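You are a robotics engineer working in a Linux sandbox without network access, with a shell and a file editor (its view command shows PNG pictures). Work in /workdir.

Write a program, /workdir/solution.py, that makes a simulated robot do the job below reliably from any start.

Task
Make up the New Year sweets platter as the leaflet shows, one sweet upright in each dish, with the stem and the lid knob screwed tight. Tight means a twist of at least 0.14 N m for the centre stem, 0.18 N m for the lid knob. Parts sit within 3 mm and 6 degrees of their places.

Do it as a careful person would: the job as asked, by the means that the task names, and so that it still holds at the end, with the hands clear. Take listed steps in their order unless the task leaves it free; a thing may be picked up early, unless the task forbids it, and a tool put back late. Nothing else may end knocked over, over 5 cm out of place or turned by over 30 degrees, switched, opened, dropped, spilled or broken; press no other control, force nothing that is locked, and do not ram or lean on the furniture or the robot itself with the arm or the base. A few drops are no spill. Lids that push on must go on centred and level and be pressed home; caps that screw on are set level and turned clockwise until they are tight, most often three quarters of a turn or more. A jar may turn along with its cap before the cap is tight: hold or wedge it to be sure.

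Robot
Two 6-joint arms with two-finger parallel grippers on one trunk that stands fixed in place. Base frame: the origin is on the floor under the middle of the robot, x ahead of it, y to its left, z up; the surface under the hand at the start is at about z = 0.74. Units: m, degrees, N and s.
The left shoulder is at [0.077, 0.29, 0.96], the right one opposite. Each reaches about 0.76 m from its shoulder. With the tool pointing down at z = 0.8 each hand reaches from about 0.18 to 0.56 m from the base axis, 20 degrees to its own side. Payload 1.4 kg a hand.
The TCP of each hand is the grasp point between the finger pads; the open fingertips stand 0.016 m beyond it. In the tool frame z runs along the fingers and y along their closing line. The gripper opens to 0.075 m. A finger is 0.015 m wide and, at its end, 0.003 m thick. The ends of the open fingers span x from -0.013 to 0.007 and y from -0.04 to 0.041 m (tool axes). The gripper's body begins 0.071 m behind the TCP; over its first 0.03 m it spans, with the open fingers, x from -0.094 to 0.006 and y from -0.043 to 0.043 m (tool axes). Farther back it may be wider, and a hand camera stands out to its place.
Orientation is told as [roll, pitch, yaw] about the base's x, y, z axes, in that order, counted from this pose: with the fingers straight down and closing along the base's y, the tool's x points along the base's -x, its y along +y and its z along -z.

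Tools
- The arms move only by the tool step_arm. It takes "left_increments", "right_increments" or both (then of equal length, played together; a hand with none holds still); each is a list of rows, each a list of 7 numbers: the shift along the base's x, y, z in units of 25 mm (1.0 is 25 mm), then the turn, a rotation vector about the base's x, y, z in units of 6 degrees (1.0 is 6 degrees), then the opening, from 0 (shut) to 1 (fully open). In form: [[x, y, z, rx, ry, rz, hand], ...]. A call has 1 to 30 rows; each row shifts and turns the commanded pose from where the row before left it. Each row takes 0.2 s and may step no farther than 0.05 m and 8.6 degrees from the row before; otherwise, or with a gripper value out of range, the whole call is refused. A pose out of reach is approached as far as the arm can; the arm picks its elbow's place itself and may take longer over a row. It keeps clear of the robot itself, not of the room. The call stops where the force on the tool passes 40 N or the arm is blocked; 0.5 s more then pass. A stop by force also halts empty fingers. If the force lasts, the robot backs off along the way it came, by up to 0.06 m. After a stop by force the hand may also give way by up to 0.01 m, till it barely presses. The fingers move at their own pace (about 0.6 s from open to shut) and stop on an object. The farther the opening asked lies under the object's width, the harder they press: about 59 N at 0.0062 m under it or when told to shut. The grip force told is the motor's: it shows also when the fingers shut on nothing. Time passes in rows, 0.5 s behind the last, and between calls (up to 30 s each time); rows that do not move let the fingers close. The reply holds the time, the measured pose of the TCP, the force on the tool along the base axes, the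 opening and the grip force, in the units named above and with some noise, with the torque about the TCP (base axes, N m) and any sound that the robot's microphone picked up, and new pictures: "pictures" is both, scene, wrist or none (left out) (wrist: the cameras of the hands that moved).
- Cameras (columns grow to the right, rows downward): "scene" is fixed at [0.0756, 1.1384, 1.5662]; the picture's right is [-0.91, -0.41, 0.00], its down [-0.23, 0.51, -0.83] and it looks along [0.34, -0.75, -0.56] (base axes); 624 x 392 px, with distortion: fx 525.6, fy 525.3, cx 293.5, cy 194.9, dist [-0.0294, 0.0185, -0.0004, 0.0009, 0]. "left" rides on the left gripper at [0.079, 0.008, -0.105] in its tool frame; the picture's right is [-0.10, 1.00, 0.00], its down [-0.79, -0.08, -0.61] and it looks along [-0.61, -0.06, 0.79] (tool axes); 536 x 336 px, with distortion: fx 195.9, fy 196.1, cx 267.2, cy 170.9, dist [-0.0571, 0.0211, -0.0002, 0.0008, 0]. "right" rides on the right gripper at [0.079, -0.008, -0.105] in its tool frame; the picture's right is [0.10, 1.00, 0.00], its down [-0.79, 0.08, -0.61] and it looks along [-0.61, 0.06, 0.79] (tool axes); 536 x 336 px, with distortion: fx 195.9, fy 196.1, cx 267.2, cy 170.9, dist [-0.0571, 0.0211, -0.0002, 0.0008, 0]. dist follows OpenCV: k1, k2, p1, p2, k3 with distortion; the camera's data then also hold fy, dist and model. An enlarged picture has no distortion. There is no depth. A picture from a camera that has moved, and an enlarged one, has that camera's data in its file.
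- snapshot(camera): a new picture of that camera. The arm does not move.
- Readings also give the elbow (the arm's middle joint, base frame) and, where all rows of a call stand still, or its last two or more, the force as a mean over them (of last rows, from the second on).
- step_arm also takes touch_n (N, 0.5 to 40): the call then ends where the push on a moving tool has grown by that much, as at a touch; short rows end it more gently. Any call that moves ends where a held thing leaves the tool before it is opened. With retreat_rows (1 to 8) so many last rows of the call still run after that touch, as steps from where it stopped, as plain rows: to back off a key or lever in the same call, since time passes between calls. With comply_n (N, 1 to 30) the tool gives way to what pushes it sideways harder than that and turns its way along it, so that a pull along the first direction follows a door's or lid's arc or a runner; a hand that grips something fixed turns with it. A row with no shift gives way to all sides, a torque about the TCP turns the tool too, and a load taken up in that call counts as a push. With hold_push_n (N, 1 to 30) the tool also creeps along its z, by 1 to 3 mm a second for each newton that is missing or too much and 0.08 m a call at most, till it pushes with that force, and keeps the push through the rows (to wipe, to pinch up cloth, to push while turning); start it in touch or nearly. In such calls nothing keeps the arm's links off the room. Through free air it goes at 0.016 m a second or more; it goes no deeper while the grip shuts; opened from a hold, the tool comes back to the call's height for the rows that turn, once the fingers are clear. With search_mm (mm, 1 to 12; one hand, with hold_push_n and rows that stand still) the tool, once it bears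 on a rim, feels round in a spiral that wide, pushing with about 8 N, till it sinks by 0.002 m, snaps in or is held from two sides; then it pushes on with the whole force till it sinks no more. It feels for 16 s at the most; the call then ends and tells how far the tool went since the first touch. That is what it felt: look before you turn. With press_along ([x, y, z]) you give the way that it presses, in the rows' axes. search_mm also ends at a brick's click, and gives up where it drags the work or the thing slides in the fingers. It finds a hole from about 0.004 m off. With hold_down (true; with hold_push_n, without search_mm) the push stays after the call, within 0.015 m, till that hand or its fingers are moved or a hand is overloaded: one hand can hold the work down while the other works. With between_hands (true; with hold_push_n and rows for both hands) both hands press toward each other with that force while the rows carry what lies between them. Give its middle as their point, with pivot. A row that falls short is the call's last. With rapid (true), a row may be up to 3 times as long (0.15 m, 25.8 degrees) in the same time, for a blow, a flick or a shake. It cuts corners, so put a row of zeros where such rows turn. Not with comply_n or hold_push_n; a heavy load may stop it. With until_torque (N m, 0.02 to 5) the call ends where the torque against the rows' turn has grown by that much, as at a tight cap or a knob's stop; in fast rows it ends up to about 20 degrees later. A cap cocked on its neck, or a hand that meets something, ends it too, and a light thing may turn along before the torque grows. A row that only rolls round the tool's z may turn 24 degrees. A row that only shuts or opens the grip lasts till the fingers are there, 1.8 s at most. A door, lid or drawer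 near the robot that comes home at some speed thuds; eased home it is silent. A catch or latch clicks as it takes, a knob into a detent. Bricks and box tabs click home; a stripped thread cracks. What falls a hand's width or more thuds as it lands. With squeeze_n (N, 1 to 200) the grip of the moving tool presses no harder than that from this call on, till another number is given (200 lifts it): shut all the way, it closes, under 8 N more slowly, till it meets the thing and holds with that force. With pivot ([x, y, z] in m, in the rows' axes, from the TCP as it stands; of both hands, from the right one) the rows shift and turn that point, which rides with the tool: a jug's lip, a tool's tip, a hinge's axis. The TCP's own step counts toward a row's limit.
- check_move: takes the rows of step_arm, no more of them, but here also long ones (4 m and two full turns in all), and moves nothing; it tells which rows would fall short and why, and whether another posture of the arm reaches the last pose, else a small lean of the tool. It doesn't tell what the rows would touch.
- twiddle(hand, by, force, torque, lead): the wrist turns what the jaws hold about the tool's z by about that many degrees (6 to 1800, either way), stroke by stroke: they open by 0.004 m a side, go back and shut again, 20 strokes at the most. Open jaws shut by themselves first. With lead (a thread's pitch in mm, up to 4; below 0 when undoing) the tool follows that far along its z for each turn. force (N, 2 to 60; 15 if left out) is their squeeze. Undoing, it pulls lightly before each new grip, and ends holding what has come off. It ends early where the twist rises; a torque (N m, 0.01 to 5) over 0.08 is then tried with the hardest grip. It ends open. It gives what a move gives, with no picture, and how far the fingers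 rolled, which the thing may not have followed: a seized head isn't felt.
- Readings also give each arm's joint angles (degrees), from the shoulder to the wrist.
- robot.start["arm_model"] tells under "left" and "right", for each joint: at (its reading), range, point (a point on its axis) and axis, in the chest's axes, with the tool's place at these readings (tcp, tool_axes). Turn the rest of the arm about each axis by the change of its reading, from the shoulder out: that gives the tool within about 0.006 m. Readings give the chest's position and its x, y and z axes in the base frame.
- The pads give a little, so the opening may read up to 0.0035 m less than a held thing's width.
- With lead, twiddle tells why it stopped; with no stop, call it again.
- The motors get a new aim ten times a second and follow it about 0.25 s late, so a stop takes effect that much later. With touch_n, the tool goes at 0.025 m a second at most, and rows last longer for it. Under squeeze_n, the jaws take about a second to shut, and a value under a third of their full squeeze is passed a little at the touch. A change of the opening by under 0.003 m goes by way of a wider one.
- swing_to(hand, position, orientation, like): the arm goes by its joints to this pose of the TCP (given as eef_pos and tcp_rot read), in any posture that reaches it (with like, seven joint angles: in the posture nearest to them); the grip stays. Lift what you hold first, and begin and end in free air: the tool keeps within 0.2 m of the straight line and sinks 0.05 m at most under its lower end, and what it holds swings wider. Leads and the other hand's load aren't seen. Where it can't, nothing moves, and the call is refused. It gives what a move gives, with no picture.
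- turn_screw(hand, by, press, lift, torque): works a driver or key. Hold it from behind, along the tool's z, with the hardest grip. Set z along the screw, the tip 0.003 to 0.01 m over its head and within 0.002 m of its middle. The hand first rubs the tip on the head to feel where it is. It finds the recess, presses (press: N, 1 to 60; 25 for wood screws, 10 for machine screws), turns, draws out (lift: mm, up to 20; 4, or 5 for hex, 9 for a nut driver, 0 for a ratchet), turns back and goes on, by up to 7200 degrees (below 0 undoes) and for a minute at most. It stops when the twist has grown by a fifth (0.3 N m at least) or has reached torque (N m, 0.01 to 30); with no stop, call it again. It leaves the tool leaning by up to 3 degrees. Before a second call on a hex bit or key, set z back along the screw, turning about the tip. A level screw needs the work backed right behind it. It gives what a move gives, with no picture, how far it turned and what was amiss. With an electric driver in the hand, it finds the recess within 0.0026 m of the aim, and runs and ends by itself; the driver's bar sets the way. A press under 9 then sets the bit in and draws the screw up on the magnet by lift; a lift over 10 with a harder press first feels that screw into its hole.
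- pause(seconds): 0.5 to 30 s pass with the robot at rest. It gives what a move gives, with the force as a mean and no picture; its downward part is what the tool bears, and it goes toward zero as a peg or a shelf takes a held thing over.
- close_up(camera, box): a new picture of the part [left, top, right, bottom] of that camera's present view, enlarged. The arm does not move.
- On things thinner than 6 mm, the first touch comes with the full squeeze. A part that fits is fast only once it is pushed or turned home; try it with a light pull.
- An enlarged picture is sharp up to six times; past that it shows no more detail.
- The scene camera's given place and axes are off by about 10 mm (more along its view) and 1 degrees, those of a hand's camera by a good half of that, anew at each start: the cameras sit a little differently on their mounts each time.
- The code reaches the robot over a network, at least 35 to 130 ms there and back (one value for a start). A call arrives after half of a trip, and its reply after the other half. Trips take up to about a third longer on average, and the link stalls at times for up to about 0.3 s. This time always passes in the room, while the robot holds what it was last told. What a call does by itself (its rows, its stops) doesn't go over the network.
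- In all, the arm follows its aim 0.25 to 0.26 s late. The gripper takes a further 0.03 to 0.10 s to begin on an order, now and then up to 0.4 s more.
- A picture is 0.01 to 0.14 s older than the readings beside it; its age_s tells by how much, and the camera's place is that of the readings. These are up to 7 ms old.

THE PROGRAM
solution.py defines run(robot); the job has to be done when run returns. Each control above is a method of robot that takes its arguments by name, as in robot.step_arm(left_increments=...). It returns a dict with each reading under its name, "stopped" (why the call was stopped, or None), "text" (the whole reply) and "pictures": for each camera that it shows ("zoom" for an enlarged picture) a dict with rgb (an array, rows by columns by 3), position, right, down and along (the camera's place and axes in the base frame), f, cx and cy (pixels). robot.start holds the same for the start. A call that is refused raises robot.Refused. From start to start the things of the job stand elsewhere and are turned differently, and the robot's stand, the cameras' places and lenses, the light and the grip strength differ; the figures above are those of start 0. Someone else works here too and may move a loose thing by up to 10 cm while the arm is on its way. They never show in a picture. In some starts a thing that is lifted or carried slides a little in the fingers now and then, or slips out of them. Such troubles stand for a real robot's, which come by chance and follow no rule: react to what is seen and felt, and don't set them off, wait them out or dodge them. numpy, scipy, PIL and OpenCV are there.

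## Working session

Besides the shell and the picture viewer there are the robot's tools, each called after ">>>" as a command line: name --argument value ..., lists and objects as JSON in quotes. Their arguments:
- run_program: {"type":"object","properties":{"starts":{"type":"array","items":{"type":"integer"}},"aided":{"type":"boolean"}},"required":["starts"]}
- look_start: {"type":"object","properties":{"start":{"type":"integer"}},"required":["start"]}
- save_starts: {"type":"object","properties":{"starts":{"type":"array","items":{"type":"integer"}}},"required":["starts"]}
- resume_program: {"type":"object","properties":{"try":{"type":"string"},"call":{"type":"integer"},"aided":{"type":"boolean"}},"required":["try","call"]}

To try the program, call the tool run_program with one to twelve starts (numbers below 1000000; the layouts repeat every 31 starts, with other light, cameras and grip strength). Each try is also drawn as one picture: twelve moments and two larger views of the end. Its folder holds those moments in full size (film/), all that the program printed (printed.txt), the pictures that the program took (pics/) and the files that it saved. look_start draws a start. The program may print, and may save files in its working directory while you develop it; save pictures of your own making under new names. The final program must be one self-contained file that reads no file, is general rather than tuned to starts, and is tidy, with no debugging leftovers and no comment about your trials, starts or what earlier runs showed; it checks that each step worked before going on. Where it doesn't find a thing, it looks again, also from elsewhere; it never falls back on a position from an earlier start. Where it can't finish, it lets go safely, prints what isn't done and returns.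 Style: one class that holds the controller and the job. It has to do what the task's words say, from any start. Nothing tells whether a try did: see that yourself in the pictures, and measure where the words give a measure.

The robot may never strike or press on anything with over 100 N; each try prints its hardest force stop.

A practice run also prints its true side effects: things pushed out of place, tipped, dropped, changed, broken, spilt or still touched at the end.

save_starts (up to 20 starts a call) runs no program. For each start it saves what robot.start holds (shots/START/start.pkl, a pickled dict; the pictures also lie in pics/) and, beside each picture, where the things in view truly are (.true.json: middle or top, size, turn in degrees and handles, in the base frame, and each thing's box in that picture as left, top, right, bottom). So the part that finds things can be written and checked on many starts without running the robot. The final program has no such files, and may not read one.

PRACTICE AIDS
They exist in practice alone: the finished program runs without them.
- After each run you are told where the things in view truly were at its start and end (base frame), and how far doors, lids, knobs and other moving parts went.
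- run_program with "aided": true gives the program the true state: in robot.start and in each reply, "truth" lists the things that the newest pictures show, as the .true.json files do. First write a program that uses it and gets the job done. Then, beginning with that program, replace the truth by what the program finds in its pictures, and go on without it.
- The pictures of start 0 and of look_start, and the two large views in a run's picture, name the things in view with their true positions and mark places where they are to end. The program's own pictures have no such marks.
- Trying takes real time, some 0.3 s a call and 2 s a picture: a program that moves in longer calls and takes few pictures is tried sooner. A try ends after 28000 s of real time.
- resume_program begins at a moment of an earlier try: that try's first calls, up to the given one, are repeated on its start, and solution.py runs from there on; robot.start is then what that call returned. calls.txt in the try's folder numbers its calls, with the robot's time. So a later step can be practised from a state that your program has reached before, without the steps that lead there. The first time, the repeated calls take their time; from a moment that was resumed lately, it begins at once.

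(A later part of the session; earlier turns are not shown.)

```bash
cd /workdir; sed -n 1,470p src/e_job.py
```

```text
# ---------------------------------------------------------------- the job

ORDER = ("stem", "cream", "green", "jelly", "ingot", "lid", "knob")
TWISTS = dict(stem=0.40, knob=0.44)  # as read, which includes some 0.15 N m of the wrist's friction
HOVER, STROKE = 0.05, 50 * DEG
# Where to try in turn for a seat that is missed, in units of the thing's leeway.
ASIDES = [np.zeros(3)] * 2 + [out * rz((turn + step) * DEG)[:, 0] for out, turn in ((1.5, 0), (2.6, 30), (3, 0))
                              for step in (0, 180, 120, 300, 60, 240)]
PLATTER_HANDY = np.array([0.41, 0.03])
TCP, PAD = np.zeros(3), np.array([0, 0, 0.012])
# For the left hand: x, y, height over the table, yaw, tilt. The right hand mirrors them.
PARKING = (0.25, 0.335, 0.22, 10, 10)
LOOKOUTS = [(0.30, 0.14, 0.23, -10, 10), (0.42, 0.08, 0.16, -75, 10), (0.44, 0.12, 0.16, 20, 25),
            (0.45, 0.22, 0.18, -30, 40), (0.48, 0.33, 0.20, 15, 35), (0.34, 0.34, 0.20, 55, 15),
            (0.46, 0.30, 0.15, -70, 0), (0.30, 0.30, 0.16, -15, -5)]
LEAST_MATCH = dict(platter=0.4, cream=0.5, green=0.5, jelly=0.5, ingot=0.35, stem=0.35, lid=0.35, knob=0.35)


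class Job:
    """Raises RuntimeError for a mishap that another try may mend, LookupError where none can."""

    def __init__(self, robot):
        self.robot, self.arms, self.seats = robot, {}, seats()
        for side in SIDES:
            T, picture = read_pose(robot.start, side), robot.start["pictures"][side]
            self.arms[side] = SimpleNamespace(
                side=side, aim=T, q=read_joints(robot.start, side), play=np.zeros(6),
                opening=0.075, width=0.075, twist=0.0, thing=None, held=None, taken=None, misjudged=None, move=None, parked=False,
                errors=ERROR_MEANS.copy(), expected=ERROR_MEANS.copy(), doubt=np.diag(ERROR_SPREADS ** 2),
                mount=inverse(T) @ camera_pose(picture), lens=lens_of(picture))
        self.things = [SimpleNamespace(number=number, kind=kind, T=None, lost=True, seated=None, done=False,
                                       tight=False, tried=[], misfits=0)
                       for number, kind in enumerate(k for k in KINDS for _ in range(KINDS[k].count))]
        self.platter, self.table, self.room = self.things[0], None, np.full(MAP_SIZE, TABLE, np.float32)
        self.note(robot.start)

    # ------------------------------------------------------------ moving an arm

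    def note(self, reply):
        for side, arm in self.arms.items():
            q = read_joints(reply, side)
            arm.play = np.clip(arm.play - (q - arm.q), -PLAY, PLAY)
            arm.q, arm.width, arm.twist = q, reply[side + "_grip_width"], reply[side + "_ft_torque"][2]

    def bent(self, arm, q):
        """What the gears make of these joint readings, coming from the present ones."""
        return q + np.clip(arm.play - (q - arm.q), -PLAY, PLAY) + GIVE * gravity_torques(arm.side, q)

    def tool(self, arm, q=None):
        return true_tool(arm.side, self.bent(arm, arm.q if q is None else q), arm.errors)

    def order_for(self, arm, q):
        """The pose to command so that the arm, with its sag and its load, is drawn toward these joint angles."""
        load = KINDS[arm.thing.kind].weight if arm.thing else 0
        return on_grid(forward(arm.side, q - SAG + pushing(arm.side, q, load * UP)))

    def ease(self, arm):
        """Commands the pose that the arm has, so that the commanded pose is known again."""
        arm.aim = self.order_for(arm, arm.q)
        try:
            self.note(self.robot.swing_to(hand=arm.side, position=arm.aim[:3, 3].tolist(),
                                          orientation=angles_of(arm.aim).tolist(),
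                                          like=np.insert(arm.q / DEG, 2, 0).tolist()))
        except self.robot.Refused:
            arm.aim = forward(arm.side, arm.q)

    def send(self, arm, aims, may_stop=False, **options):
        """Gives the arm these joint aims in turn. Tells why it stopped, if it may and did."""
        rows = []
        for q in aims:
            start, step = arm.aim, step_between(arm.aim, self.order_for(arm, q))
            parts = int(max(np.linalg.norm(step[:3]) / 0.049, np.linalg.norm(step[3:]) / (8.5 * DEG))) + 1
            for k in range(parts):
                before, arm.aim = arm.aim, on_grid(moved(start, step * (k + 1) / parts))
                row = step_between(before, arm.aim) / np.repeat([0.025, 6 * DEG], 3)
                rows.append([*row.tolist(), float(arm.opening / 0.075)])
        fell_short = False
        for k in range(0, len(rows), 30):
            reply = self.robot.step_arm(**{arm.side + "_increments": rows[k:k + 30]}, **options)
            self.note(reply)
            fell_short |= "out of reach" in reply["text"]
            if reply["stopped"]:
                self.ease(arm)
                if may_stop:
                    return reply["stopped"]
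                raise RuntimeError(reply["stopped"])
        if fell_short:
            self.ease(arm)

    def leading(self, arm, path):
        """Aims that lead the joints along a path by as much as their friction holds them back."""
        return [q + friction_lag(arm.side, q) * np.clip((q - before) * len(path) / (0.1 * DEG), -1, 1)
                for before, q in zip([arm.q, *path], path)]

    def follow(self, arm, path):
        """Takes the joints along a path."""
        path = np.vstack([np.linspace(a, b, int(np.abs(b - a)[:5].max() / (6 * DEG)) + 2)[1:]
                          for a, b in zip([arm.q, *path], path)])
        aims, steps, play = self.leading(arm, path), np.diff([arm.q, *path], axis=0), arm.play
        self.send(arm, aims + aims[-1:] * 2)
        for step in steps:
            play = np.clip(play - step, -PLAY, PLAY)
        arm.play = np.where(np.abs(steps).sum(0) > 2 * DEG, play, arm.play)

    def shift(self, arm, q):
        """Takes the joints to angles near their present ones."""
        self.follow(arm, np.linspace(arm.q, q, int(np.abs(q - arm.q).max() / (2 * DEG)) + 4)[1:])

    def glide(self, arm, T, pace):
        start = self.tool(arm)
        step = step_between(start, T)
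        count = int(max(np.linalg.norm(step[:3]) / pace, np.linalg.norm(step[3:]) / (6 * DEG))) + 1
        self.follow(arm, [readings_for(arm.side, moved(start, step * (k + 1) / count), arm.errors)
                          for k in range(count)])

    def travel(self, arm, T):
        """Goes to T, with the other arm out of the way."""
        for other in self.arms.values():
            if other is not arm and not other.parked:
                self.park(other)
        self.ease(arm)
        self.cross(arm, T)
        arm.parked = False

    def cross(self, arm, T):
        """Goes to T over the things on the table, and round the leaflet."""
        points = hand_points(max(arm.opening, arm.width))
        if arm.thing:
            points = np.vstack([points, apply(arm.held, body_points(arm.thing.kind))])
        ground, berth = height_map(self.resting(), 0.02), cv2.dilate(self.room, np.ones((23, 23)))
        ways = [arched(sweep(arm.side, self.tool(arm), T, reach), points, ground) for reach in (1, 0.54, 0.48, 0.42, 0.36)]
        way = min(ways, key=lambda way: sum(max(0, -clearance(berth, apply(P, points))) for P in way))
        self.follow(arm, [readings_for(arm.side, P, arm.errors) for P in way + [T]])

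    def posture(self, arm, x, y, height, yaw, tilt):
        s = SIDES[arm.side]
        return pose([x, s * y, TABLE + height], tool_axes(s * yaw * DEG, tilt * DEG))

    def park(self, arm):
        self.cross(arm, self.posture(arm, *PARKING))
        arm.parked = True

    def grip(self, arm, opening, squeeze=None):
        self.send(arm, [arm.q])
        arm.opening, options = opening, {"squeeze_n": squeeze} if squeeze else {}
        row = [0.0] * 6 + [float(opening / 0.075)]
        self.note(self.robot.step_arm(**{arm.side + "_increments": [row, row]}, **options))

    # ------------------------------------------------------------ fine moves
    # A joint comes to rest a little off its aim, and sticks when it is to turn by a small angle. So a
    # fine move turns few joints while the rest stand still, and starts from what the readings tell.

    def rates(self, arm, q, point):
        return jacobian(arm.side, q + arm.errors[:6], point - arm.errors[12:15])

    def solved(self, arm, q, point, goal, joints):
        """q with these joints turned so that a point of the tool comes as near to goal as they can bring it."""
        q = q.copy()
        for _ in range(6):
            here = apply(self.tool(arm, q), point)
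            q[joints] += np.linalg.lstsq(self.rates(arm, q, here)[:3, joints], goal - here, rcond=None)[0]
        return np.clip(q, JOINT_LOW + 1.5 * DEG, JOINT_HIGH - 1.5 * DEG)

    def over(self, arm, T, point, height):
        """The joint readings from which a plunge by this height ends in the tool pose T."""
        return self.solved(arm, readings_for(arm.side, T, arm.errors), point, apply(raised(T, height), point),
                           [0, *PLUNGERS])

    def trim(self, arm, point, goal, within, joint, others=PLUNGERS):
        """Turns one joint until the others, turned later, can bring a point of the tool within this of goal."""
        extra = 0.0
        for _ in range(5):
            q, before = self.solved(arm, arm.q, point, goal, [joint, *others]), arm.q
            change = (q - before) * np.eye(6)[joint]
            if np.linalg.norm(apply(self.tool(arm, q), point) - apply(self.tool(arm, q - change), point)) < within:
                return
            self.shift(arm, before + change + extra * np.sign(change))
            extra = extra + 0.15 * DEG if (arm.q - before)[joint] / change[joint] < 0.3 else 0.0

    def align(self, arm, T, point, height):
        """Gets ready for a plunge by this height that ends in the tool pose T. Tells whether the arm had to swing."""
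        q, before = self.over(arm, T, point, height), arm.q
        if (np.abs(q - arm.q) > np.array([0.5, 1.5, 0.7, 2.5, 1.0, 0.5]) * DEG).any():
            self.shift(arm, q)
        self.trim(arm, point, apply(T, point), 0.0025, 0)
        self.trim(arm, point, apply(T, point), 0.001, 4)
        return abs(arm.q[0] - before[0]) > 0.15 * DEG

    def plunge(self, arm, point, goal):
        """Takes a point of the tool straight down or up to goal, or onto what lies between, by the
        shoulder and the wrist's pitch alone. Tells where the point got to."""
        start, path = apply(self.tool(arm), point), [arm.q]
        for share in np.linspace(0, 1, int(abs(goal[2] - start[2]) / 0.0035) + 3)[1:]:
            place = start + (goal - start) * np.minimum(1, share * np.array([2.5, 2.5, 1]))
            path.append(self.solved(arm, path[-1], point, place, PLUNGERS))
        aims = self.leading(arm, path[1:])
        self.send(arm, aims + aims[-1:])
        return apply(self.tool(arm), point)

    def lift(self, arm, height):
        self.plunge(arm, TCP, raised(self.tool(arm), height)[:3, 3])

    def descend(self, arm, T):
        """Plunges the open fingers to the pose T, and sets them true if they end well off it."""
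        goal = apply(T, PAD)
        if self.plunge(arm, PAD, goal)[2] < goal[2] + 0.007:
            for joint, others in ((3, [1, 4]), (4, [1]), (1, [])):
                self.trim(arm, PAD, goal, 0.002, joint, others)
        if np.linalg.norm(apply(self.tool(arm), PAD) - goal) > 0.005:
            raise RuntimeError("the fingers don't get down to their place")

    def land(self, arm, point, goal, depth):
        """Sets a point of the held thing true just over goal. Then the shoulder alone nods, so that the point
        passes through goal and goes deeper by depth, if nothing is in the way. Tells how far it sank below goal.
        The wrist's roll, where it points the right way, sets a round thing more finely than its pitch does."""
        kind = KINDS[arm.thing.kind]
        self.plunge(arm, point, goal + 0.0045 * UP)
        self.trim(arm, point, goal, 0.4 * kind.leeway, 5 if kind.folds == 24 and abs(arm.q[5]) > 35 * DEG else 3, [1, 4])
        self.trim(arm, point, goal, 0.4 * kind.leeway, 4, [1])
        q = self.solved(arm, arm.q, point, goal, [1])
        self.follow(arm, np.linspace(arm.q, q - SHOULDER * depth / self.rates(arm, q, goal)[2, 1], 8)[1:])
        return goal[2] - apply(self.tool(arm), point)[2]

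    def wrist_path(self, arm, poses):
        """Joint angles that turn the tool through these poses while the shoulder and the elbow stand still."""
        q, path, joints = arm.q.copy(), [], [0, 3, 4, 5]
        weight = 1 / np.array([0.0003, 0.0003, 0.003, 1.5 * DEG, 1.5 * DEG, DEG])
        for T in poses:
            for _ in range(3):
                now = self.tool(arm, q)
                J = self.rates(arm, q, now[:3, 3])[:, joints]
                q[joints] += np.linalg.lstsq(J * weight[:, None], step_between(now, T) * weight, rcond=None)[0]
            path.append(q.copy())
        return path

    # ------------------------------------------------------------ seeing

    def resting(self, *but):
        held = [arm.thing for arm in self.arms.values()]
        return [t for t in self.things if not t.lost and not any(t is other for other in (*held, *but))]

    def ground(self, margin, *but):
        return np.maximum(self.room, height_map(self.resting(*but), margin))

    def set_camera(self, view):
        view.tool = true_tool(view.arm.side, view.bent, view.arm.errors)
        view.T = view.tool @ moved(view.arm.mount, view.arm.errors[6:12])

    def view_of(self, arm, picture):
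        view = SimpleNamespace(
            arm=arm, image=cv2.GaussianBlur(np.float32(picture["rgb"]), (0, 0), 0.6),
            bent=self.bent(arm, joints_at(arm.side, camera_pose(picture) @ inverse(arm.mount))), **lens_of(picture))
        self.set_camera(view)
        view.free = beside_hand(view, view.tool, arm.width)
        return view

    def look(self, arm, around=None):
        """A picture from the arm's camera: the whole of it, or enlarged round these points."""
        if around is None:
            return self.view_of(arm, self.robot.snapshot(camera=arm.side)["pictures"][arm.side])
        whole = SimpleNamespace(T=self.tool(arm) @ moved(arm.mount, arm.errors[6:12]), **arm.lens)
        pixels = project(whole, around)
        box = np.r_[np.clip(pixels.min(0) - 12, 0, whole.size - 60), np.clip(pixels.max(0) + 12, 60, whole.size)]
        return self.view_of(arm, self.robot.close_up(camera=arm.side, box=box.astype(int).tolist())["pictures"]["zoom"])

    def parts(self, thing):
        dishes = [(t.kind, t.seated) for t in self.things if t.kind in DISHES and t.done]
        return alone(thing.kind) + (dishes if thing is self.platter else [])

    def cover(self, view, but):
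        """For each pixel, the height of the top of the other things that lie there."""
        bodies = [apply(t.T, body_points(t.kind)) for t in self.resting(but) if t.kind not in ("platter", "lid")]
        if view.arm.thing and view.arm.thing is not but and view.arm.thing.kind != "lid":
            bodies.append(apply(view.tool @ view.arm.held, body_points(view.arm.thing.kind)))
        cover = np.zeros(view.image.shape[:2], np.float32)
        for points in sorted(bodies, key=lambda p: p[:, 2].max()):
            if ((points - view.T[:3, 3]) @ view.T[:3, 2]).min() > 0.03:
                paint(view, cover, points, float(points[:, 2].max()), 1)
        return cover

    def measure(self, view, thing, T, spread, reach, turns=(0,)):
        """The fit of a thing within about reach of T, or None if the picture doesn't show it there."""
        parts = self.parts(thing)
        if sample(view.free, project(view, apply(T, body_points(thing.kind)))[None]).mean() < 0.25:
            return None
        cover = self.cover(view, thing)
        best = fit(view, parts, T, spread, 0.003, cover)
        if best.match < 0.92:
            best = max(best, fit_nearby(view, parts, T, turns, reach, spread, cover) or best, key=lambda f: f.match)
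        if thing.kind in SMALL and share_of(view, "red", apply(best.T, ring(0.007, 0.018))) > 0.6:
            return None
        return best if best.match > LEAST_MATCH[thing.kind] and best.shown > 0.25 else None

    def sightings(self, view, reach, farthest):
        """Sightings of the things that stand on the table itself."""
        self.set_camera(view)
        found = []
        for thing in self.resting():
            if thing.T[2, 3] == TABLE and np.linalg.norm(thing.T[:3, 3] - view.T[:3, 3]) < farthest:
                lean = 0.001 if thing.kind in SMALL else 0.02
                turns = [a + b for a in ((0, 120, 240) if thing.kind in DISHES else (0,))
                         for b in ((-10, 0, 10) if KINDS[thing.kind].folds < 24 else (0,))]
                fitted = self.measure(view, thing, thing.T, [0.006] * 3 + [lean, lean, yaw_spread(thing.kind)],
                                      reach, np.array(turns) * DEG)
                found += [sighting(view, thing, fitted)] if fitted else []
        return found

    def adjust(self, sightings, keep):
        """Solves for the arms' errors and the places of the things on the table that suit these sightings best."""
        slots = {side: np.arange(17) + 17 * k for k, side in enumerate(self.arms)}
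        things = {s.thing.number: s.thing for s in sightings}
        slots.update({number: np.arange(3) + 34 + 3 * k for k, number in enumerate(things)})
        for tolerance in (1e4, 300, 30, 12, 12):
            H, b = np.eye(34 + 3 * len(things)) * 10, np.zeros(34 + 3 * len(things))
            for side, arm in self.arms.items():
                H[np.ix_(slots[side], slots[side])] = np.linalg.inv(arm.doubt)
                b[slots[side]] = np.linalg.solve(arm.doubt, arm.expected - arm.errors)
            for s in sightings:
                self.set_camera(s.view)
                arm, seen, axes = s.view.arm, s.view.T @ s.T, np.kron(np.eye(2), s.view.T[:3, :3])
                miss, weight = step_between(seen, s.thing.T), axes @ s.weight @ axes.T
                weight /= 1 + miss @ weight @ miss / tolerance
                J = np.hstack([sensitivity(arm.side, s.view.bent, arm.errors, arm.mount, s.thing.T[:3, 3]), -np.eye(6)[:, [0, 1, 5]]])
                at = np.r_[slots[arm.side], slots[s.thing.number]]
                H[np.ix_(at, at)] += J.T @ weight @ J
                b[at] += J.T @ weight @ miss
            step = np.linalg.solve(H, b)
            for side, arm in self.arms.items():
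                arm.errors = arm.errors + step[slots[side]]
            for number, thing in things.items():
                x, y, yaw = step[slots[number]]
                thing.T = standing(thing.T[:2, 3] + [x, y], heading(thing.T) + yaw * (KINDS[thing.kind].folds < 24))
        for side, arm in self.arms.items() if keep else ():
            arm.expected, arm.doubt = arm.errors, np.linalg.inv(H)[np.ix_(slots[side], slots[side])]
        for thing in self.things:
            thing.T = thing.T if thing.seated is None else self.platter.T @ thing.seated

    def refresh(self, view, reach=0.012):
        """Updates what this picture shows of the things on the table and of the arm's errors. Tells what was seen."""
        view.arm.doubt = view.arm.doubt + np.diag(ERROR_DRIFTS ** 2)
        found = self.sightings(view, reach, 0.36)
        self.adjust(found, keep=True)
        self.set_camera(view)
        return {s.thing.number for s in found}

    def check_fingers(self, arm):
        """Finds the camera's seat on the hand from the outline of the open fingers."""
        view = self.look(arm, apply(self.tool(arm), np.vstack(finger_lumps(0.075, 2))))
        view.free = np.pad(np.ones(np.subtract(view.free.shape, 4), np.float32), 2)
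        fingers = alone("fingers")
        guesses = [pose(view.tool[:3, 3] + d * view.T[:3, 2], view.tool[:3, :3]) for d in (-0.012, 0, 0.012)]
        fitted = max((fit(view, fingers, T, [0.008] * 3 + [0.012] * 3, 0.007) for T in guesses), key=lambda f: f.match)
        if fitted.match > 0.5:
            J = sensitivity(arm.side, view.bent, arm.errors, arm.mount, fitted.T[:3, 3]) * (np.arange(17) // 6 == 1)
            noise = np.linalg.inv(fitted.information + np.eye(6)) + np.diag(np.square([0.0005] * 3 + [0.01] * 3))
            gain = arm.doubt @ J.T @ np.linalg.inv(J @ arm.doubt @ J.T + noise)
            arm.expected = arm.errors = arm.errors + gain @ step_between(fitted.T, view.tool)
            arm.doubt = arm.doubt - gain @ J @ arm.doubt

    def platter_in(self, view, near, reach):
        """The platter's fit, from a guess that may be well off, also in height."""
        parts = self.parts(self.platter)
        guesses = [moved(near, np.array([0, 0, z, 0, 0, a * DEG])) for z in (-0.02, 0, 0.02) for a in (-15, 0, 15)]
        T, _ = search(view, parts, guesses, reach, 0.003)
        for slack in (0.008, 0.003):
            fitted = fit(view, parts, T, [0.02] * 3 + [0.08, 0.08, 0.2], slack)
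            T = fitted.T
        return fitted if fitted.match > 0.5 and fitted.shown > 0.35 else None

    def survey(self):
        """Looks the table over with both hands, which also tells their errors."""
        views = []
        for arm in self.arms.values():
            self.ease(arm)
        for arm in self.arms.values():
            for k, lookout in enumerate(LOOKOUTS):
                self.travel(arm, self.posture(arm, *lookout))
                if k in (0, 5):
                    self.check_fingers(arm)
                views.append(self.look(arm))
        self.make_out(views)
        self.find_lost()
        feet = np.vstack([apply(t.T, body_points(t.kind)) for t in self.things])
        self.table = cv2.convexHull(np.float32(feet[:, :2]))
        return True

    def make_out(self, views):
        """Finds the platter in the views, then by its help the rest, and from all of it the arms' errors."""
        found = []
        for view in views:
            self.set_camera(view)
            fits = [self.platter_in(view, pose(place), 0.05) for place in patches(view, "platter")[:1]]
            found += [(view, f) for f in fits if f and abs(heading(f.T)) < 30 * DEG]
        if not found:
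            raise LookupError("no platter in sight")
        self.platter.T, self.platter.lost = standing(np.median([f.T[:2, 3] for _, f in found], axis=0)), False
        self.adjust([sighting(view, self.platter, f) for view, f in found], keep=False)
        self.room = leaflet_room(self.leaflet_in(views))
        seen = [(kind, f) for view in views for kind in ORDER for f in candidates(view, kind, self.room)]
        votes = [sum(g.match ** 8 for other, g in seen if other == kind and apart(f.T, g.T) < 0.015
                     and abs(wrapped(heading(f.T) - heading(g.T), 2 * np.pi / KINDS[kind].folds)) < 20 * DEG)
                 + 0.1 * f.match for kind, f in seen]
        for k in np.argsort(votes)[::-1]:
            kind, f = seen[k]
            missing = [t for t in self.things if t.kind == kind and t.lost]
            if missing and votes[k] > 0.25 and all(apart(f.T, t.T) > 0.02 + 0.5 * (KINDS[kind].radius + KINDS[t.kind].radius)
                                                   for t in self.resting()):
                missing[0].T, missing[0].lost = standing(f.T[:2, 3], heading(f.T)), False
        for reach, keep in ((0.012, False), (0.004, True)):
            self.adjust([s for view in views for s in self.sightings(view, reach, 0.5)], keep)
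        self.room = leaflet_room(self.leaflet_in(views))

    def leaflet_in(self, views):
        """The place of the leaflet's foot, which lies behind the platter."""
        guess, information, pull = standing(self.platter.T[:2, 3] + [0.155, 0]), np.eye(2) / 0.01 ** 2, np.zeros(2)
        for view in views:
            self.set_camera(view)
            f = fit(view, alone("leaflet"), guess, [0.01, 0.01] + [1e-4] * 4, 0.015, self.cover(view, None))
            if f.match > 0.4:
                information, pull = information + f.information[:2, :2], pull + f.information[:2, :2] @ (f.T - guess)[:2, 3]
        return standing(guess[:2, 3] + np.linalg.solve(information, pull))

    def lookouts_round(self, near):
        """Arms and poses from which to look at a place from several sides, the near ones first."""
        arm = min(self.arms.values(), key=lambda arm: apart(near, pose(arm_base(arm.side))) + 0.08 * arm.parked)
        swing, far = bearing(arm.side, near), apart(near, pose(arm_base(arm.side)))
        tilt, ground = np.clip(150 * (far - 0.33), 0, 40) * DEG, self.ground(0.02)
        for (height, back), roll in product(((0.12, 0.01), (0.18, 0.08)), (0, 65, -65)):
            out = np.clip(far - back - height * np.tan(tilt), 0.2, 0.56)
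            place = arm_base(arm.side)[:2] + out * rz(swing)[:2, 0]
            T = pose([*place, TABLE + height], tool_axes(swing, tilt) @ rz(roll * DEG))
            if self.strain(arm, T, hand_points(0.075), ground, 0) < np.inf:
                yield arm, T

    def look_from(self, arm, T):
        arm.opening = arm.opening if arm.thing else 0.075
        self.travel(arm, T)
        view = self.look(arm)
        self.refresh(view)
        return view

    def find(self, thing):
        """Looks for a thing that is lost: first round its last place, then all over the table."""
        tried, everywhere = [], [(arm, self.posture(arm, *lookout)) for arm in self.arms.values() for lookout in LOOKOUTS]
        for arm, T in ([] if thing.T is None else [*self.lookouts_round(thing.T)]) + everywhere:
            view = self.look_from(arm, T)
            if thing is self.platter:
                self.regain_platter(view)
            for place in self.leads(view, thing) if thing.lost and thing is not self.platter else ():
                if thing.lost and sum(np.linalg.norm(place - other) < 0.03 for other in tried) < 2:
                    tried.append(place)
                    self.examine(thing, place)
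            if not thing.lost:
                return
        raise LookupError(f"a {KINDS[thing.kind].name} is not to be found")

    def find_lost(self):
        for thing in self.things:
            if thing.lost:
                self.find(thing)

    def regain_platter(self, view):
        fitted = self.platter_in(view, self.platter.T, 0.12)
        self.platter.lost = not fitted
        if fitted:
            self.platter.T = standing(fitted.T[:2, 3], heading(fitted.T))

    def leads(self, view, thing):
        """The places where a picture shows what may be this thing's middle, the likeliest first."""
        kind = thing.kind
```

```bash
cd /workdir; sed -n 471,943p src/e_job.py; ps aux | grep replay | head
```

```text
        found = [(f.match, apply(f.T, middle_of(kind))) for f in candidates(view, kind, self.room)]
        for place, lean in product(places_of(view, kind, self.room) if kind in SMALL else (), LEANS.get(kind, ())):
            guesses = [lying(kind, place + 0.018 * UP, yaw * DEG, lean * DEG) for yaw in range(0, 360, 20)]
            f = fit(view, alone(kind), search(view, alone(kind), guesses, 0.012)[0], [0.005] * 3 + [0.2] * 3)
            found += [(f.match, apply(f.T, middle_of(kind)))] if f.shown > 0.4 else []
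        peers = [t for t in self.resting(self.platter) if (t.kind in SMALL) == (kind in SMALL)]
        return [place for match, place in sorted(found, key=lambda item: -item[0])
                if match > 0.55 and all(np.linalg.norm(apply(t.T, middle_of(t.kind)) - place) > 0.028 for t in peers)]

    def examine(self, thing, place):
        """Looks at a place from several sides, to learn whether the thing is there, and how it stands or lies."""
        views = []
        for arm, T in [*self.lookouts_round(pose(place))][:3]:
            self.look_from(arm, T)
            views.append(self.look(arm, place + (KINDS[thing.kind].radius + 0.03) * np.vstack([np.eye(3), -np.eye(3)])))
        for view in views:
            self.set_camera(view)
        if views:
            T, match = attitude(views, [self.cover(view, thing) for view in views], thing.kind, place)
            if match > LEAST_MATCH[thing.kind] + 0.15:
                thing.T, thing.lost = settled(thing.kind, T), False

    def lose(self, thing, why):
        thing.lost = True
        raise RuntimeError(f"the {KINDS[thing.kind].name} {why}")

    # ------------------------------------------------------------ planning

    def strain(self, arm, T, hand, ground, rise=HOVER):
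        """How awkward it is to come down to this tool pose; inf if it is out of reach or the hand won't fit."""
        room, elbow = np.inf, np.inf
        if apart(T, pose(arm_base(arm.side))) > 0.8:
            return np.inf
        for P in (T, raised(T, rise)):
            q = rough_readings(arm.side, P, arm.errors)
            room, elbow = min(room, joint_room(q)), min(elbow, q[2])
            if room < 5 * DEG:
                return np.inf
        if clearance(ground, apply(T, hand)) < 0.001 or apply(T, hand)[:, 0].min() < TRUNK_FRONT:
            return np.inf
        return max(0, 55 - elbow / DEG) / 25 + max(0, 15 - room / DEG) / 10

    def stances(self, kind, T, ground, leaving, among=None):
        """For each arm and grasp that can take a thing at T (or leave it there): the strain, and T turned to suit."""
        folds, found = 1 if kind == "platter" else KINDS[kind].folds, {}
        turned = np.array([T @ pose(R=rz(2 * np.pi * k / folds)) for k in range(folds)])
        rise = 0.085 if kind == "lid" and leaving else HOVER
        for side, number in self.keys(kind, False) if among is None else among:
            grasp, ways = GRASPS[kind][number], []
            tools = turned @ grasp.tool
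            for k in np.flatnonzero((np.abs(tools[:, 2, 1]) < 0.25) & (tools[:, 2, 2] < -0.55)):
                roll = abs(wrapped(heading(tools[k, :3, :3] @ DOWN) - bearing(side, T)))
                ways.append((self.strain(self.arms[side], tools[k], grasp.hands[leaving], ground, rise)
                             + (0.5 * abs(roll - 65 * DEG) if leaving and folds == 24 else 0.1 * roll), k))
            strain, k = min(ways, default=(np.inf, 0))
            if strain < np.inf:
                found[side, number] = strain + grasp.drawback / 2, turned[k]
        return found

    def keys(self, kind, tumbling):
        return [(side, k) for side in self.arms for k, grasp in enumerate(GRASPS[kind]) if grasp.tumbling == tumbling]

    def joined(self, thing, takes, leaves, seat=None):
        """The easiest move that takes a thing in one of these ways and leaves it in one of those, if there is any."""
        moves = [SimpleNamespace(strain=takes[key][0] + leaves[key][0] + thing.tried.count(key), key=key,
                                 arm=self.arms[key[0]], grasp=GRASPS[thing.kind][key[1]], thing=thing, seat=seat,
                                 source=takes[key][1], goal=leaves[key][1])
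                 for key in takes if key in leaves]
        return min(moves, key=lambda move: move.strain, default=None)

    def free_spots(self, thing, near, ground):
        """Well-spread places for a thing where the table is known to be and to be bare, the nearest first."""
        radius, spots = KINDS[thing.kind].radius, []
        bare = cv2.distanceTransform(np.uint8(ground < TABLE + 0.001), cv2.DIST_L2, 5) * CELL
        grid = np.mgrid[0.24:0.62:0.015, -0.5:0.55:0.015].reshape(2, -1).T
        for xy in grid[np.argsort(np.linalg.norm(grid - near, axis=1))]:
            if (bare[tuple(cells(xy))] > radius + 0.015 and cv2.pointPolygonTest(self.table, tuple(xy), True) > 0.6 * radius
                    and all(np.linalg.norm(xy - other) > 0.05 for other in spots)):
                spots.append(xy)
        return spots[:14]

    def next_move(self, things):
        """The next move of one of these things: onto a seat or, where no grasp does that, to a spot on the way.
        The hand stays steep at the seat if it can, since its camera judges distances badly at a slant."""
        kind = things[0].kind
        astray = [t for t in things if apart(t.T, self.platter.T) < PLATTER_RADIUS + KINDS[kind].radius / 2][:1]
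        things, ground = astray or things, self.ground(0.002, *astray)
        takes = [self.stances(kind, t.T, self.ground(0.003, t), False)
                 or self.stances(kind, t.T, self.ground(0, t), False, None if astray else ()) for t in things]
        free = [seat for seat in self.seats if seat.kind == kind and not seat.thing]
        ways = [self.stances(kind, self.platter.T @ seat.T, ground, True) for seat in free]
        for tilt in (25 * DEG, 90 * DEG):
            leaves = [{key: way[key] for key in way if GRASPS[kind][key[1]].tilt < tilt} for way in ways]
            direct = [[m for m in (self.joined(t, take, leave, seat) for t, take in zip(things, takes)) if m]
                      for seat, leave in zip(free, leaves)]
            moves = min(filter(None, direct), key=len, default=None) or self.first_legs(things, takes, leaves)
            if moves:
                return min(moves, key=lambda move: move.strain)

    def first_legs(self, things, takes, leaves):
        """Moves to spots on the table from which a second move goes on to a seat, with the strain of both."""
        kind, moves = things[0].kind, []
        turns = {1: range(0, 360, 20), 2: range(0, 180, 30)}.get(KINDS[kind].folds, [0])
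        for thing, take in zip(things, takes):
            ground = self.ground(0.005, thing)
            spots = self.free_spots(thing, self.platter.T[:2, 3] - [0.08, 0], ground) if take and any(leaves) else []
            for spot in (standing(xy, yaw * DEG) for xy, yaw in product(spots, turns)):
                there = self.joined(thing, take, self.stances(kind, spot, ground, True, take))
                onward = [self.joined(thing, self.stances(kind, spot, ground, False, leave), leave)
                          for leave in (leaves if there else ())]
                if any(onward):
                    there.strain += min(move.strain for move in onward if move)
                    moves.append(there)
        return moves

    # ------------------------------------------------------------ handling

    def approach(self, arm, thing, stance):
        """Comes over a tool pose, given in the thing's frame, and looks at the thing from there."""
        before = thing.T
        self.travel(arm, self.tool(arm, self.over(arm, before @ stance, PAD, HOVER)))
        self.look_after(self.look(arm), thing)
        if np.abs(step_between(before, thing.T) / np.repeat([0.012, 12 * DEG], 3)).max() > 1:
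            raise RuntimeError(f"the {KINDS[thing.kind].name} has been moved")

    def pick(self, move):
        arm, thing, grasp = move.arm, move.thing, move.grasp
        arm.opening, arm.move, thing.T = grasp.openings[0], move, move.source
        self.approach(arm, thing, grasp.tool)
        stance = thing.T @ grasp.tool
        self.align(arm, stance, PAD, HOVER)
        self.descend(arm, stance)
        self.grip(arm, 0, grasp.squeeze)
        if not -0.0028 < arm.width - grasp.width < 0.0035:
            raise RuntimeError(f"the fingers missed the {KINDS[thing.kind].name}")
        off = apply(inverse(stance), self.tool(arm)[:3, 3]) * [1, 0, 1]
        arm.thing, arm.held = thing, inverse(stance @ pose(off)) @ thing.T
        arm.taken = arm.held

    def look_after(self, view, thing):
        """Updates a thing's pose from a picture that ought to show it."""
        seen = self.refresh(view)
        if thing.T[2, 3] != TABLE:
            rise, lean = (0.0005, 0.02) if thing.kind in SWEETS else (0.001, 0.04) if thing.kind in SMALL else (0.004, 0.1)
            fitted = self.measure(view, thing, thing.T, [0.004, 0.004, rise, lean, lean, yaw_spread(thing.kind, thing.T)], 0.012)
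            if fitted:
                thing.T, seen = fitted.T, {thing.number}
        if thing.number not in seen:
            self.lose(thing, "is not where it was")

    def check_hold(self, arm):
        """Measures how the thing sits in the fingers, which leave it free only in their own plane."""
        thing, dish = arm.thing, arm.thing.kind in DISHES
        if not -0.0028 < arm.width - arm.move.grasp.width < 0.0035:
            raise RuntimeError(f"the {KINDS[thing.kind].name} has slipped in the fingers")
        view = self.look(arm, apply(self.tool(arm) @ arm.held, 1.15 * body_points(thing.kind)))
        T, leeway = view.tool @ arm.taken, 0.003 if thing.kind in SMALL else 0.005
        spread = [leeway] * 3 + [10 * leeway] * 2 + [yaw_spread(thing.kind) / 3]
        fitted = self.measure(view, thing, view.tool @ arm.held, spread, 0.008)
        if fitted:
            axes = turning_about(view.tool[:3, 3], T[:3, 3]) @ np.kron(np.eye(2), view.tool[:3, :3])
            miss = step_between(T, fitted.T)
            doubt = doubt_of(view, thing.kind, fitted, 0.02 if dish else 0.03 if thing.kind == "ingot" else 0.007)
            for slid in (1, 2, 4):
                give = [0.002 * slid, 0.0006 if dish else 0.0004, 0.002 * slid, 0.03, 0.04 * slid, 0.03]
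                prior = axes @ np.diag(np.square(give)) @ axes.T
                if miss @ np.linalg.solve(prior + doubt, miss) < 10:
                    break
            arm.held = inverse(view.tool) @ moved(T, prior @ np.linalg.solve(prior + doubt, miss))

    def put(self, arm, goal, seat=None):
        """Takes the held thing over its goal, looks at both, and lowers it."""
        thing, kind, place = arm.thing, KINDS[arm.thing.kind], inverse(self.platter.T) @ goal
        height, socket = max((seat.entry if seat else 0) + 0.018, 0.034), kind.socket * UP
        self.travel(arm, self.tool(arm, self.over(arm, goal @ inverse(arm.held), apply(arm.held, socket), height)))
        arm.misjudged = None
        for aside in ASIDES[:None if thing.kind in TWISTS else 8]:
            for _ in range(3):
                if seat:
                    self.look_after(self.look(arm), self.platter)
                    goal = self.platter.T @ place
                self.check_hold(arm)
                if not self.align(arm, goal @ inverse(arm.held), apply(arm.held, socket), height) or not seat:
                    break
            point, home = apply(arm.held, socket), apply(goal, socket)
            if self.lower(arm, point, home, seat, rz(bearing(arm.side, goal)) @ aside * kind.leeway):
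                self.release(arm, goal)
                return
            self.plunge(arm, point, home + height * UP)
        raise RuntimeError(f"the {kind.name} doesn't go in")

    def lower(self, arm, point, home, seat, aside):
        """Takes a point of the held thing home, through its seat's mouth if there is one. Tells whether it went."""
        if not seat or seat.kind in SWEETS:
            self.plunge(arm, point, home - 0.002 * UP)
            return True
        mouth = home + seat.entry * UP + aside
        if seat.kind in DISHES:
            return self.land(arm, point, mouth, 0.006) > 0.003 and self.land(arm, point, home, 0.0025) > -0.004
        point = point if arm.misjudged is None else point + arm.misjudged
        sank = self.land(arm, point, mouth, 0.008)
        if sank > 0.003:
            return self.plunge(arm, point, home + (seat.rest - 0.004) * UP)[2] < mouth[2] - 0.0045
        if arm.misjudged is None:
            # A touch before its time shows that the thing lies farther along the camera's ray than it seemed.
            ray, up = point - arm.mount[:3, 3], self.tool(arm)[2, :3]
            arm.misjudged = (0.6 * ray / (ray @ up) + 0.4 * up) * np.clip(sank - 0.0012, -0.005, 0.002)
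        return False

    def release(self, arm, T):
        """Leaves the held thing, which is at about T, and lifts the hand off it."""
        thing = arm.thing
        self.grip(arm, arm.move.grasp.openings[1])
        thing.T, arm.thing = T, None
        self.lift(arm, HOVER)

    def carry(self, move):
        arm, thing, seat = move.arm, move.thing, move.seat
        place = inverse(self.platter.T) @ move.goal
        thing.tried.append(move.key)
        self.pick(move)
        self.lift(arm, 0.025)
        self.put(arm, self.platter.T @ place if seat else move.goal, seat)
        if seat:
            self.check_seat(arm, thing, seat, place)

    def check_seat(self, arm, thing, seat, place):
        """Looks whether a thing sits in its place. A seat's walls or stud guide a thing more finely than the
        camera can tell; a sweet has no such guide, and is judged less finely each time that it is set anew."""
        thing.T = raised(self.platter.T @ place, seat.rest)
        self.look_after(self.look(arm), thing)
        miss = step_between(raised(self.platter.T @ place, seat.rest), thing.T)
        within, turn = (0.0026 + 0.0005 * thing.misfits, 5 + thing.misfits) if thing.kind in SWEETS else (0.0045, 4)
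        if np.linalg.norm(miss[:2]) > within or miss[2] > 0.004 or np.linalg.norm(miss[3:]) > turn * DEG:
            thing.misfits += 1
            raise RuntimeError(f"the {KINDS[thing.kind].name} doesn't sit in its place")
        play = np.array([1, 1, 0, 0, 0, 20]) * (0 if seat.rest else KINDS[thing.kind].leeway)
        thing.seated = inverse(self.platter.T) @ moved(self.platter.T @ place, np.clip(miss, -play, play))
        seat.thing, thing.done = thing, True

    def set_upright(self, thing):
        """Tips a fallen thing toward upright, or first lays it where there is room for that."""
        kind, keys, ground = thing.kind, self.keys(thing.kind, True), self.ground(0.006, thing)
        spots = self.free_spots(thing, thing.T[:2, 3], ground)

        def moves(take, lean, spots):
            goals = (laid(kind, lying(kind, [*xy, TABLE], yaw * DEG, lean * DEG))
                     for xy, yaw in product(spots, range(0, 360, 30)))
            found = filter(None, (self.joined(thing, take, self.stances(kind, T, ground, True, take)) for T in goals))
            return sorted(found, key=lambda move: move.strain + 4 * apart(move.source, move.goal))

        take = self.stances(kind, thing.T, self.ground(0.002, thing), False, keys)
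        for lean in (0, 15, *LEANS[kind]):
            for move in moves(take, lean, spots)[:40]:
                if lean < lean_of(thing.T) / DEG - 40 or lean < 20 or moves(
                        self.stances(kind, move.goal, ground, False, keys), max(15, lean - 100), [move.goal[:2, 3]]):
                    self.carry(move)
                    thing.lost = True
                    return
        raise LookupError(f"no grasp sets the fallen {KINDS[kind].name} upright")

    def hook(self, thing):
        """Draws a dish that lies out of reach nearer, with the shut fingers inside it."""
        ground, hand, ways = self.ground(0.002), hand_points(0), []
        for arm, tilt, roll, back, aside in product(self.arms.values(), range(20, 56, 5), (0, 70, -70, 90, -90, 105, -105),
                                                    (0, 0.008, 0.016), (0, 0.012, -0.012)):
            yaw = bearing(arm.side, thing.T)
            tip = pose(thing.T[:3, 3] + rz(yaw) @ [-back, aside, 0.013], tool_axes(yaw, tilt * DEG) @ rz(roll * DEG))
            strain = self.strain(arm, tip @ pose([0, 0, -0.016]), hand[hand[:, 2] < -0.035], ground)
            ways.append((strain + tilt / 30 + 30 * (back + abs(aside)), arm, tip @ pose([0, 0, -0.016])))
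        strain, arm, stance = min(ways, key=lambda way: way[0])
        if strain == np.inf or thing.kind not in DISHES:
            raise LookupError(f"no grasp takes the {KINDS[thing.kind].name} to its place")
        others, here = np.vstack([apply(t.T, body_points(t.kind)) for t in self.resting(thing)]), thing.T[:2, 3]
        pulls = {turn: -0.085 * rz(bearing(arm.side, thing.T) + turn * DEG)[:, 0] for turn in range(-50, 51, 10)}
        pull = pulls[max(pulls, key=lambda turn: min(0.06, distance_to_track(others, here, here + 0.7 * pulls[turn][:2]).min())
                         - abs(turn) / 5000)]
        arm.opening, stance = 0, inverse(thing.T) @ stance
        self.approach(arm, thing, stance)
        self.glide(arm, thing.T @ stance, 0.007)
        self.glide(arm, pose(pull) @ thing.T @ stance, 0.007)
        self.glide(arm, pose(HOVER * UP - 0.2 * pull) @ self.tool(arm), 0.008)
        thing.T, thing.lost = pose(0.7 * pull) @ thing.T, True

    def draw_platter(self):
        """One step toward having the platter where both hands work well on it. Tells whether it is there."""
        platter, start, ways = self.platter, self.platter.T[:2, 3], []
        bodies = [(t, apply(t.T, body_points(t.kind))) for t in self.resting(platter)]
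        for xy in np.mgrid[0.38:0.62:0.01, -0.1:0.2:0.01].reshape(2, -1).T:
            if cv2.pointPolygonTest(self.table, tuple(xy), True) > 0.085:
                blocking = [t for t, points in bodies if distance_to_track(points, start, xy).min()
                            < min(PLATTER_RADIUS + 0.012, distance_to_track(points, start, start).min() - 0.002)]
                if all(t.kind in SMALL for t in blocking):
                    ways.append((np.linalg.norm((xy - PLATTER_HANDY) * [1, 0.6]) + 0.008 * len(blocking), xy, blocking))
        cost, xy, blocking = min(ways, key=lambda way: way[0], default=(np.inf, start, []))
        if np.linalg.norm((start - PLATTER_HANDY) * [1, 0.6]) < cost + 0.025:
            return True
        if blocking:
            track = height_map([SimpleNamespace(kind="lid", T=standing(at)) for at in np.linspace(start, xy, 4)], 0.012)
            move = next(filter(None, (self.way_aside(thing, track) for thing in blocking)), None)
            if not move:
                return True
            self.carry(move)
        else:
            self.drag(standing(xy, heading(platter.T)))
        return False

    def make_way(self, things):
        """Sets aside a loose thing that alone keeps the hands from one of these. Tells whether there was one."""
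        for thing, other in product(things, self.resting(self.platter)):
            if other is not thing and not other.done and apart(thing.T, other.T) < KINDS[other.kind].radius + 0.12:
                before, after = (self.stances(thing.kind, thing.T, self.ground(0.003, thing, gone), False)
                                 for gone in (None, other))
                here = SimpleNamespace(kind="lid", T=standing(thing.T[:2, 3]))
                move = after and not before and self.way_aside(other, height_map([here], 0.002))
                if move:
                    self.carry(move)
                    return True
        return False

    def way_aside(self, thing, barred):
        """The easiest move of a thing to a free spot outside the barred ground, if there is any."""
        ground = np.maximum(self.ground(0.005, thing), barred)
        take = self.stances(thing.kind, thing.T, self.ground(0.003, thing), False)
        moves = [self.joined(thing, take, self.stances(thing.kind, standing(xy), ground, True, take))
                 for xy in self.free_spots(thing, thing.T[:2, 3], ground)]
        return min(filter(None, moves), key=lambda move: move.strain + 4 * apart(move.source, move.goal), default=None)

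    def drag(self, goal):
        """Slides the platter by the part of its rim that goes ahead."""
        platter, ground, ahead = self.platter, self.ground(0.002), unit(goal[:3, 3] - self.platter.T[:3, 3])
        takes = self.stances("platter", platter.T, ground, False)
        leaves = self.stances("platter", goal, self.ground(0.002, platter), True, takes)
        leaves = {key: (strain - 30 * (goal[:3, :3] @ GRASPS["platter"][key[1]].tool[:3, 3]) @ ahead, T)
                  for key, (strain, T) in leaves.items()}
        move = self.joined(platter, takes, leaves)
        if not move:
            raise LookupError("the platter's rim is out of reach")
        self.pick(move)
        self.glide(move.arm, goal @ inverse(move.arm.held), 0.006)
        self.release(move.arm, goal)
        self.regain_platter(self.look(move.arm))

    # ------------------------------------------------------------ screwing

    def screw_down(self, thing):
        """Turns the stem or the knob clockwise, stroke by stroke, until it is tight."""
        grasp, ground = SCREW_GRASPS[thing.kind], self.ground(0.002, thing)

        def stance(angle):
            return pose(apply(self.platter.T, thing.seated[:3, 3]), rz(bearing(arm.side, self.platter.T) + angle)) @ grasp.tool

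        strains = {}
        for arm in self.arms.values():
            strains[arm.side] = max(self.strain(arm, stance(a), grasp.hands[0], ground) for a in (-STROKE, 0, STROKE))
        arm = self.arms[min(strains, key=strains.get)]
        if strains[arm.side] == np.inf:
            raise LookupError(f"the {KINDS[thing.kind].name} is out of reach")
        arm.opening = grasp.openings[0]
        self.travel(arm, self.tool(arm, self.over(arm, stance(0), PAD, HOVER)))
        self.look_after(self.look(arm), self.platter)
        self.align(arm, stance(0), PAD, HOVER)
        self.descend(arm, stance(0))
        back, on = np.linspace(-STROKE, STROKE, 11)[1:], np.linspace(STROKE, -STROKE, 17)[1:]
        for _ in range(24):
            self.ease(arm)
            now = heading(self.tool(arm) @ inverse(stance(0)))
            self.follow(arm, self.wrist_path(arm, [stance(a) for a in back[back > min(now, 0.9 * STROKE)]]))
            self.trim(arm, TCP, stance(STROKE)[:3, 3], 0.0028, 1, [3, 4])
            self.trim(arm, TCP, stance(STROKE)[:3, 3], 0.0013, 3, [4])
            self.trim(arm, TCP, stance(STROKE)[:3, 3], 0.0013, 4, [3])
            self.clasp(arm, thing, grasp.squeeze)
            aims = self.leading(arm, self.wrist_path(arm, [stance(a) for a in on]))
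            stiff = self.send(arm, aims + pushing(arm.side, arm.q, -3 * UP), True, until_torque=0.13)
            if stiff and self.tighten(arm, thing, stance):
                break
            self.grip(arm, grasp.openings[1])
        else:
            raise RuntimeError(f"the {KINDS[thing.kind].name} doesn't get tight")
        self.grip(arm, grasp.openings[0])
        self.lift(arm, HOVER)
        self.look_after(self.look(arm), thing)
        thing.tight = True

    def clasp(self, arm, thing, squeeze):
        self.grip(arm, 0, squeeze)
        if not -0.003 < arm.width - SCREW_GRASPS[thing.kind].width < 0.002:
            raise RuntimeError(f"the fingers missed the {KINDS[thing.kind].name}")

    def tighten(self, arm, thing, stance):
        """Turns on in steps with a hard grip, pressing so that the platter stays. Tells whether it got tight."""
        self.clasp(arm, thing, 50)
        now, turn = heading(self.tool(arm) @ inverse(stance(0))), 0
        path = self.wrist_path(arm, [stance(now - a * DEG) for a in np.arange(0, 36, 0.5)])
        path += pushing(arm.side, arm.q, -8 * UP)
        while turn < len(path):
            self.send(arm, [path[turn]] * 2)
            if turn and arm.twist > TWISTS[thing.kind]:
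                return True
            turn += int(np.clip(16 * (TWISTS[thing.kind] - arm.twist), 0, 5)) + 1
        return False

    # ------------------------------------------------------------ the whole

    def advance(self, kind):
        """One step toward having all things of this kind in their places. Tells whether they are."""
        things = [t for t in self.things if t.kind == kind]
        waiting = [t for t in things if not t.done]
        if waiting:
            move = self.next_move(waiting)
            if move:
                self.carry(move)
            elif not self.make_way(waiting):
                self.hook(min(waiting, key=lambda t: t.T[0, 3]))
        elif kind in TWISTS and not things[0].tight:
            self.screw_down(things[0])
        else:
            return True

    def recover(self):
        """Gets the hands empty and clear after a mishap. What they still hold goes back where it came from."""
        for arm in self.arms.values():
            thing = arm.thing
            if thing and thing is not self.platter and arm.width > 0.5 * arm.move.grasp.width:
                self.put(arm, arm.move.source)
            elif not arm.parked:
                self.grip(arm, min(0.075, max(arm.opening, arm.width + 0.012)))
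                if thing:
                    thing.T, thing.lost, arm.thing = standing((self.tool(arm) @ arm.held)[:2, 3]), True, None
                self.lift(arm, np.clip(TABLE + 0.14 - self.tool(arm)[2, 3], 0, HOVER))

    def persist(self, step, *arguments):
        """Repeats a step until it tells that it is through, mending mishaps on the way."""
        mishaps, shaken = 0, False
        for _ in range(40):
            try:
                if shaken:
                    self.recover()
                shaken = False
                if self.table is not None:
                    self.find_lost()
                fallen = [t for t in self.resting() if t.kind in SMALL and lean_of(t.T) > 12 * DEG]
                if fallen:
                    self.set_upright(fallen[0])
                elif step(*arguments):
                    return
            except RuntimeError as mishap:
                print(f"Trying again: {mishap}.")
                mishaps, shaken = mishaps + 1, True
                if mishaps > 10:
                    break
        raise LookupError("too many tries failed")

    def work(self):
        try:
            self.persist(self.survey)
            self.persist(self.draw_platter)
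            for kind in ORDER:
                self.persist(self.advance, kind)
        except (LookupError, self.robot.Refused) as reason:
            print(f"Giving up: {reason}.")
        try:
            self.recover()
            for arm in self.arms.values():
                self.park(arm)
        except (RuntimeError, self.robot.Refused) as reason:
            print(f"The hands are not parked: {reason}.")
        undone = [KINDS[t.kind].name for t in self.things[1:] if not t.done or (t.kind in TWISTS and not t.tight)]
        print("Not done: " + ", ".join(undone) + "." if undone else "The platter is made up.")


def run(robot):
    Job(robot).work()
agent     9028  0.0  0.0   4320  2608 ?        S    04:43   0:00 grep replay
```

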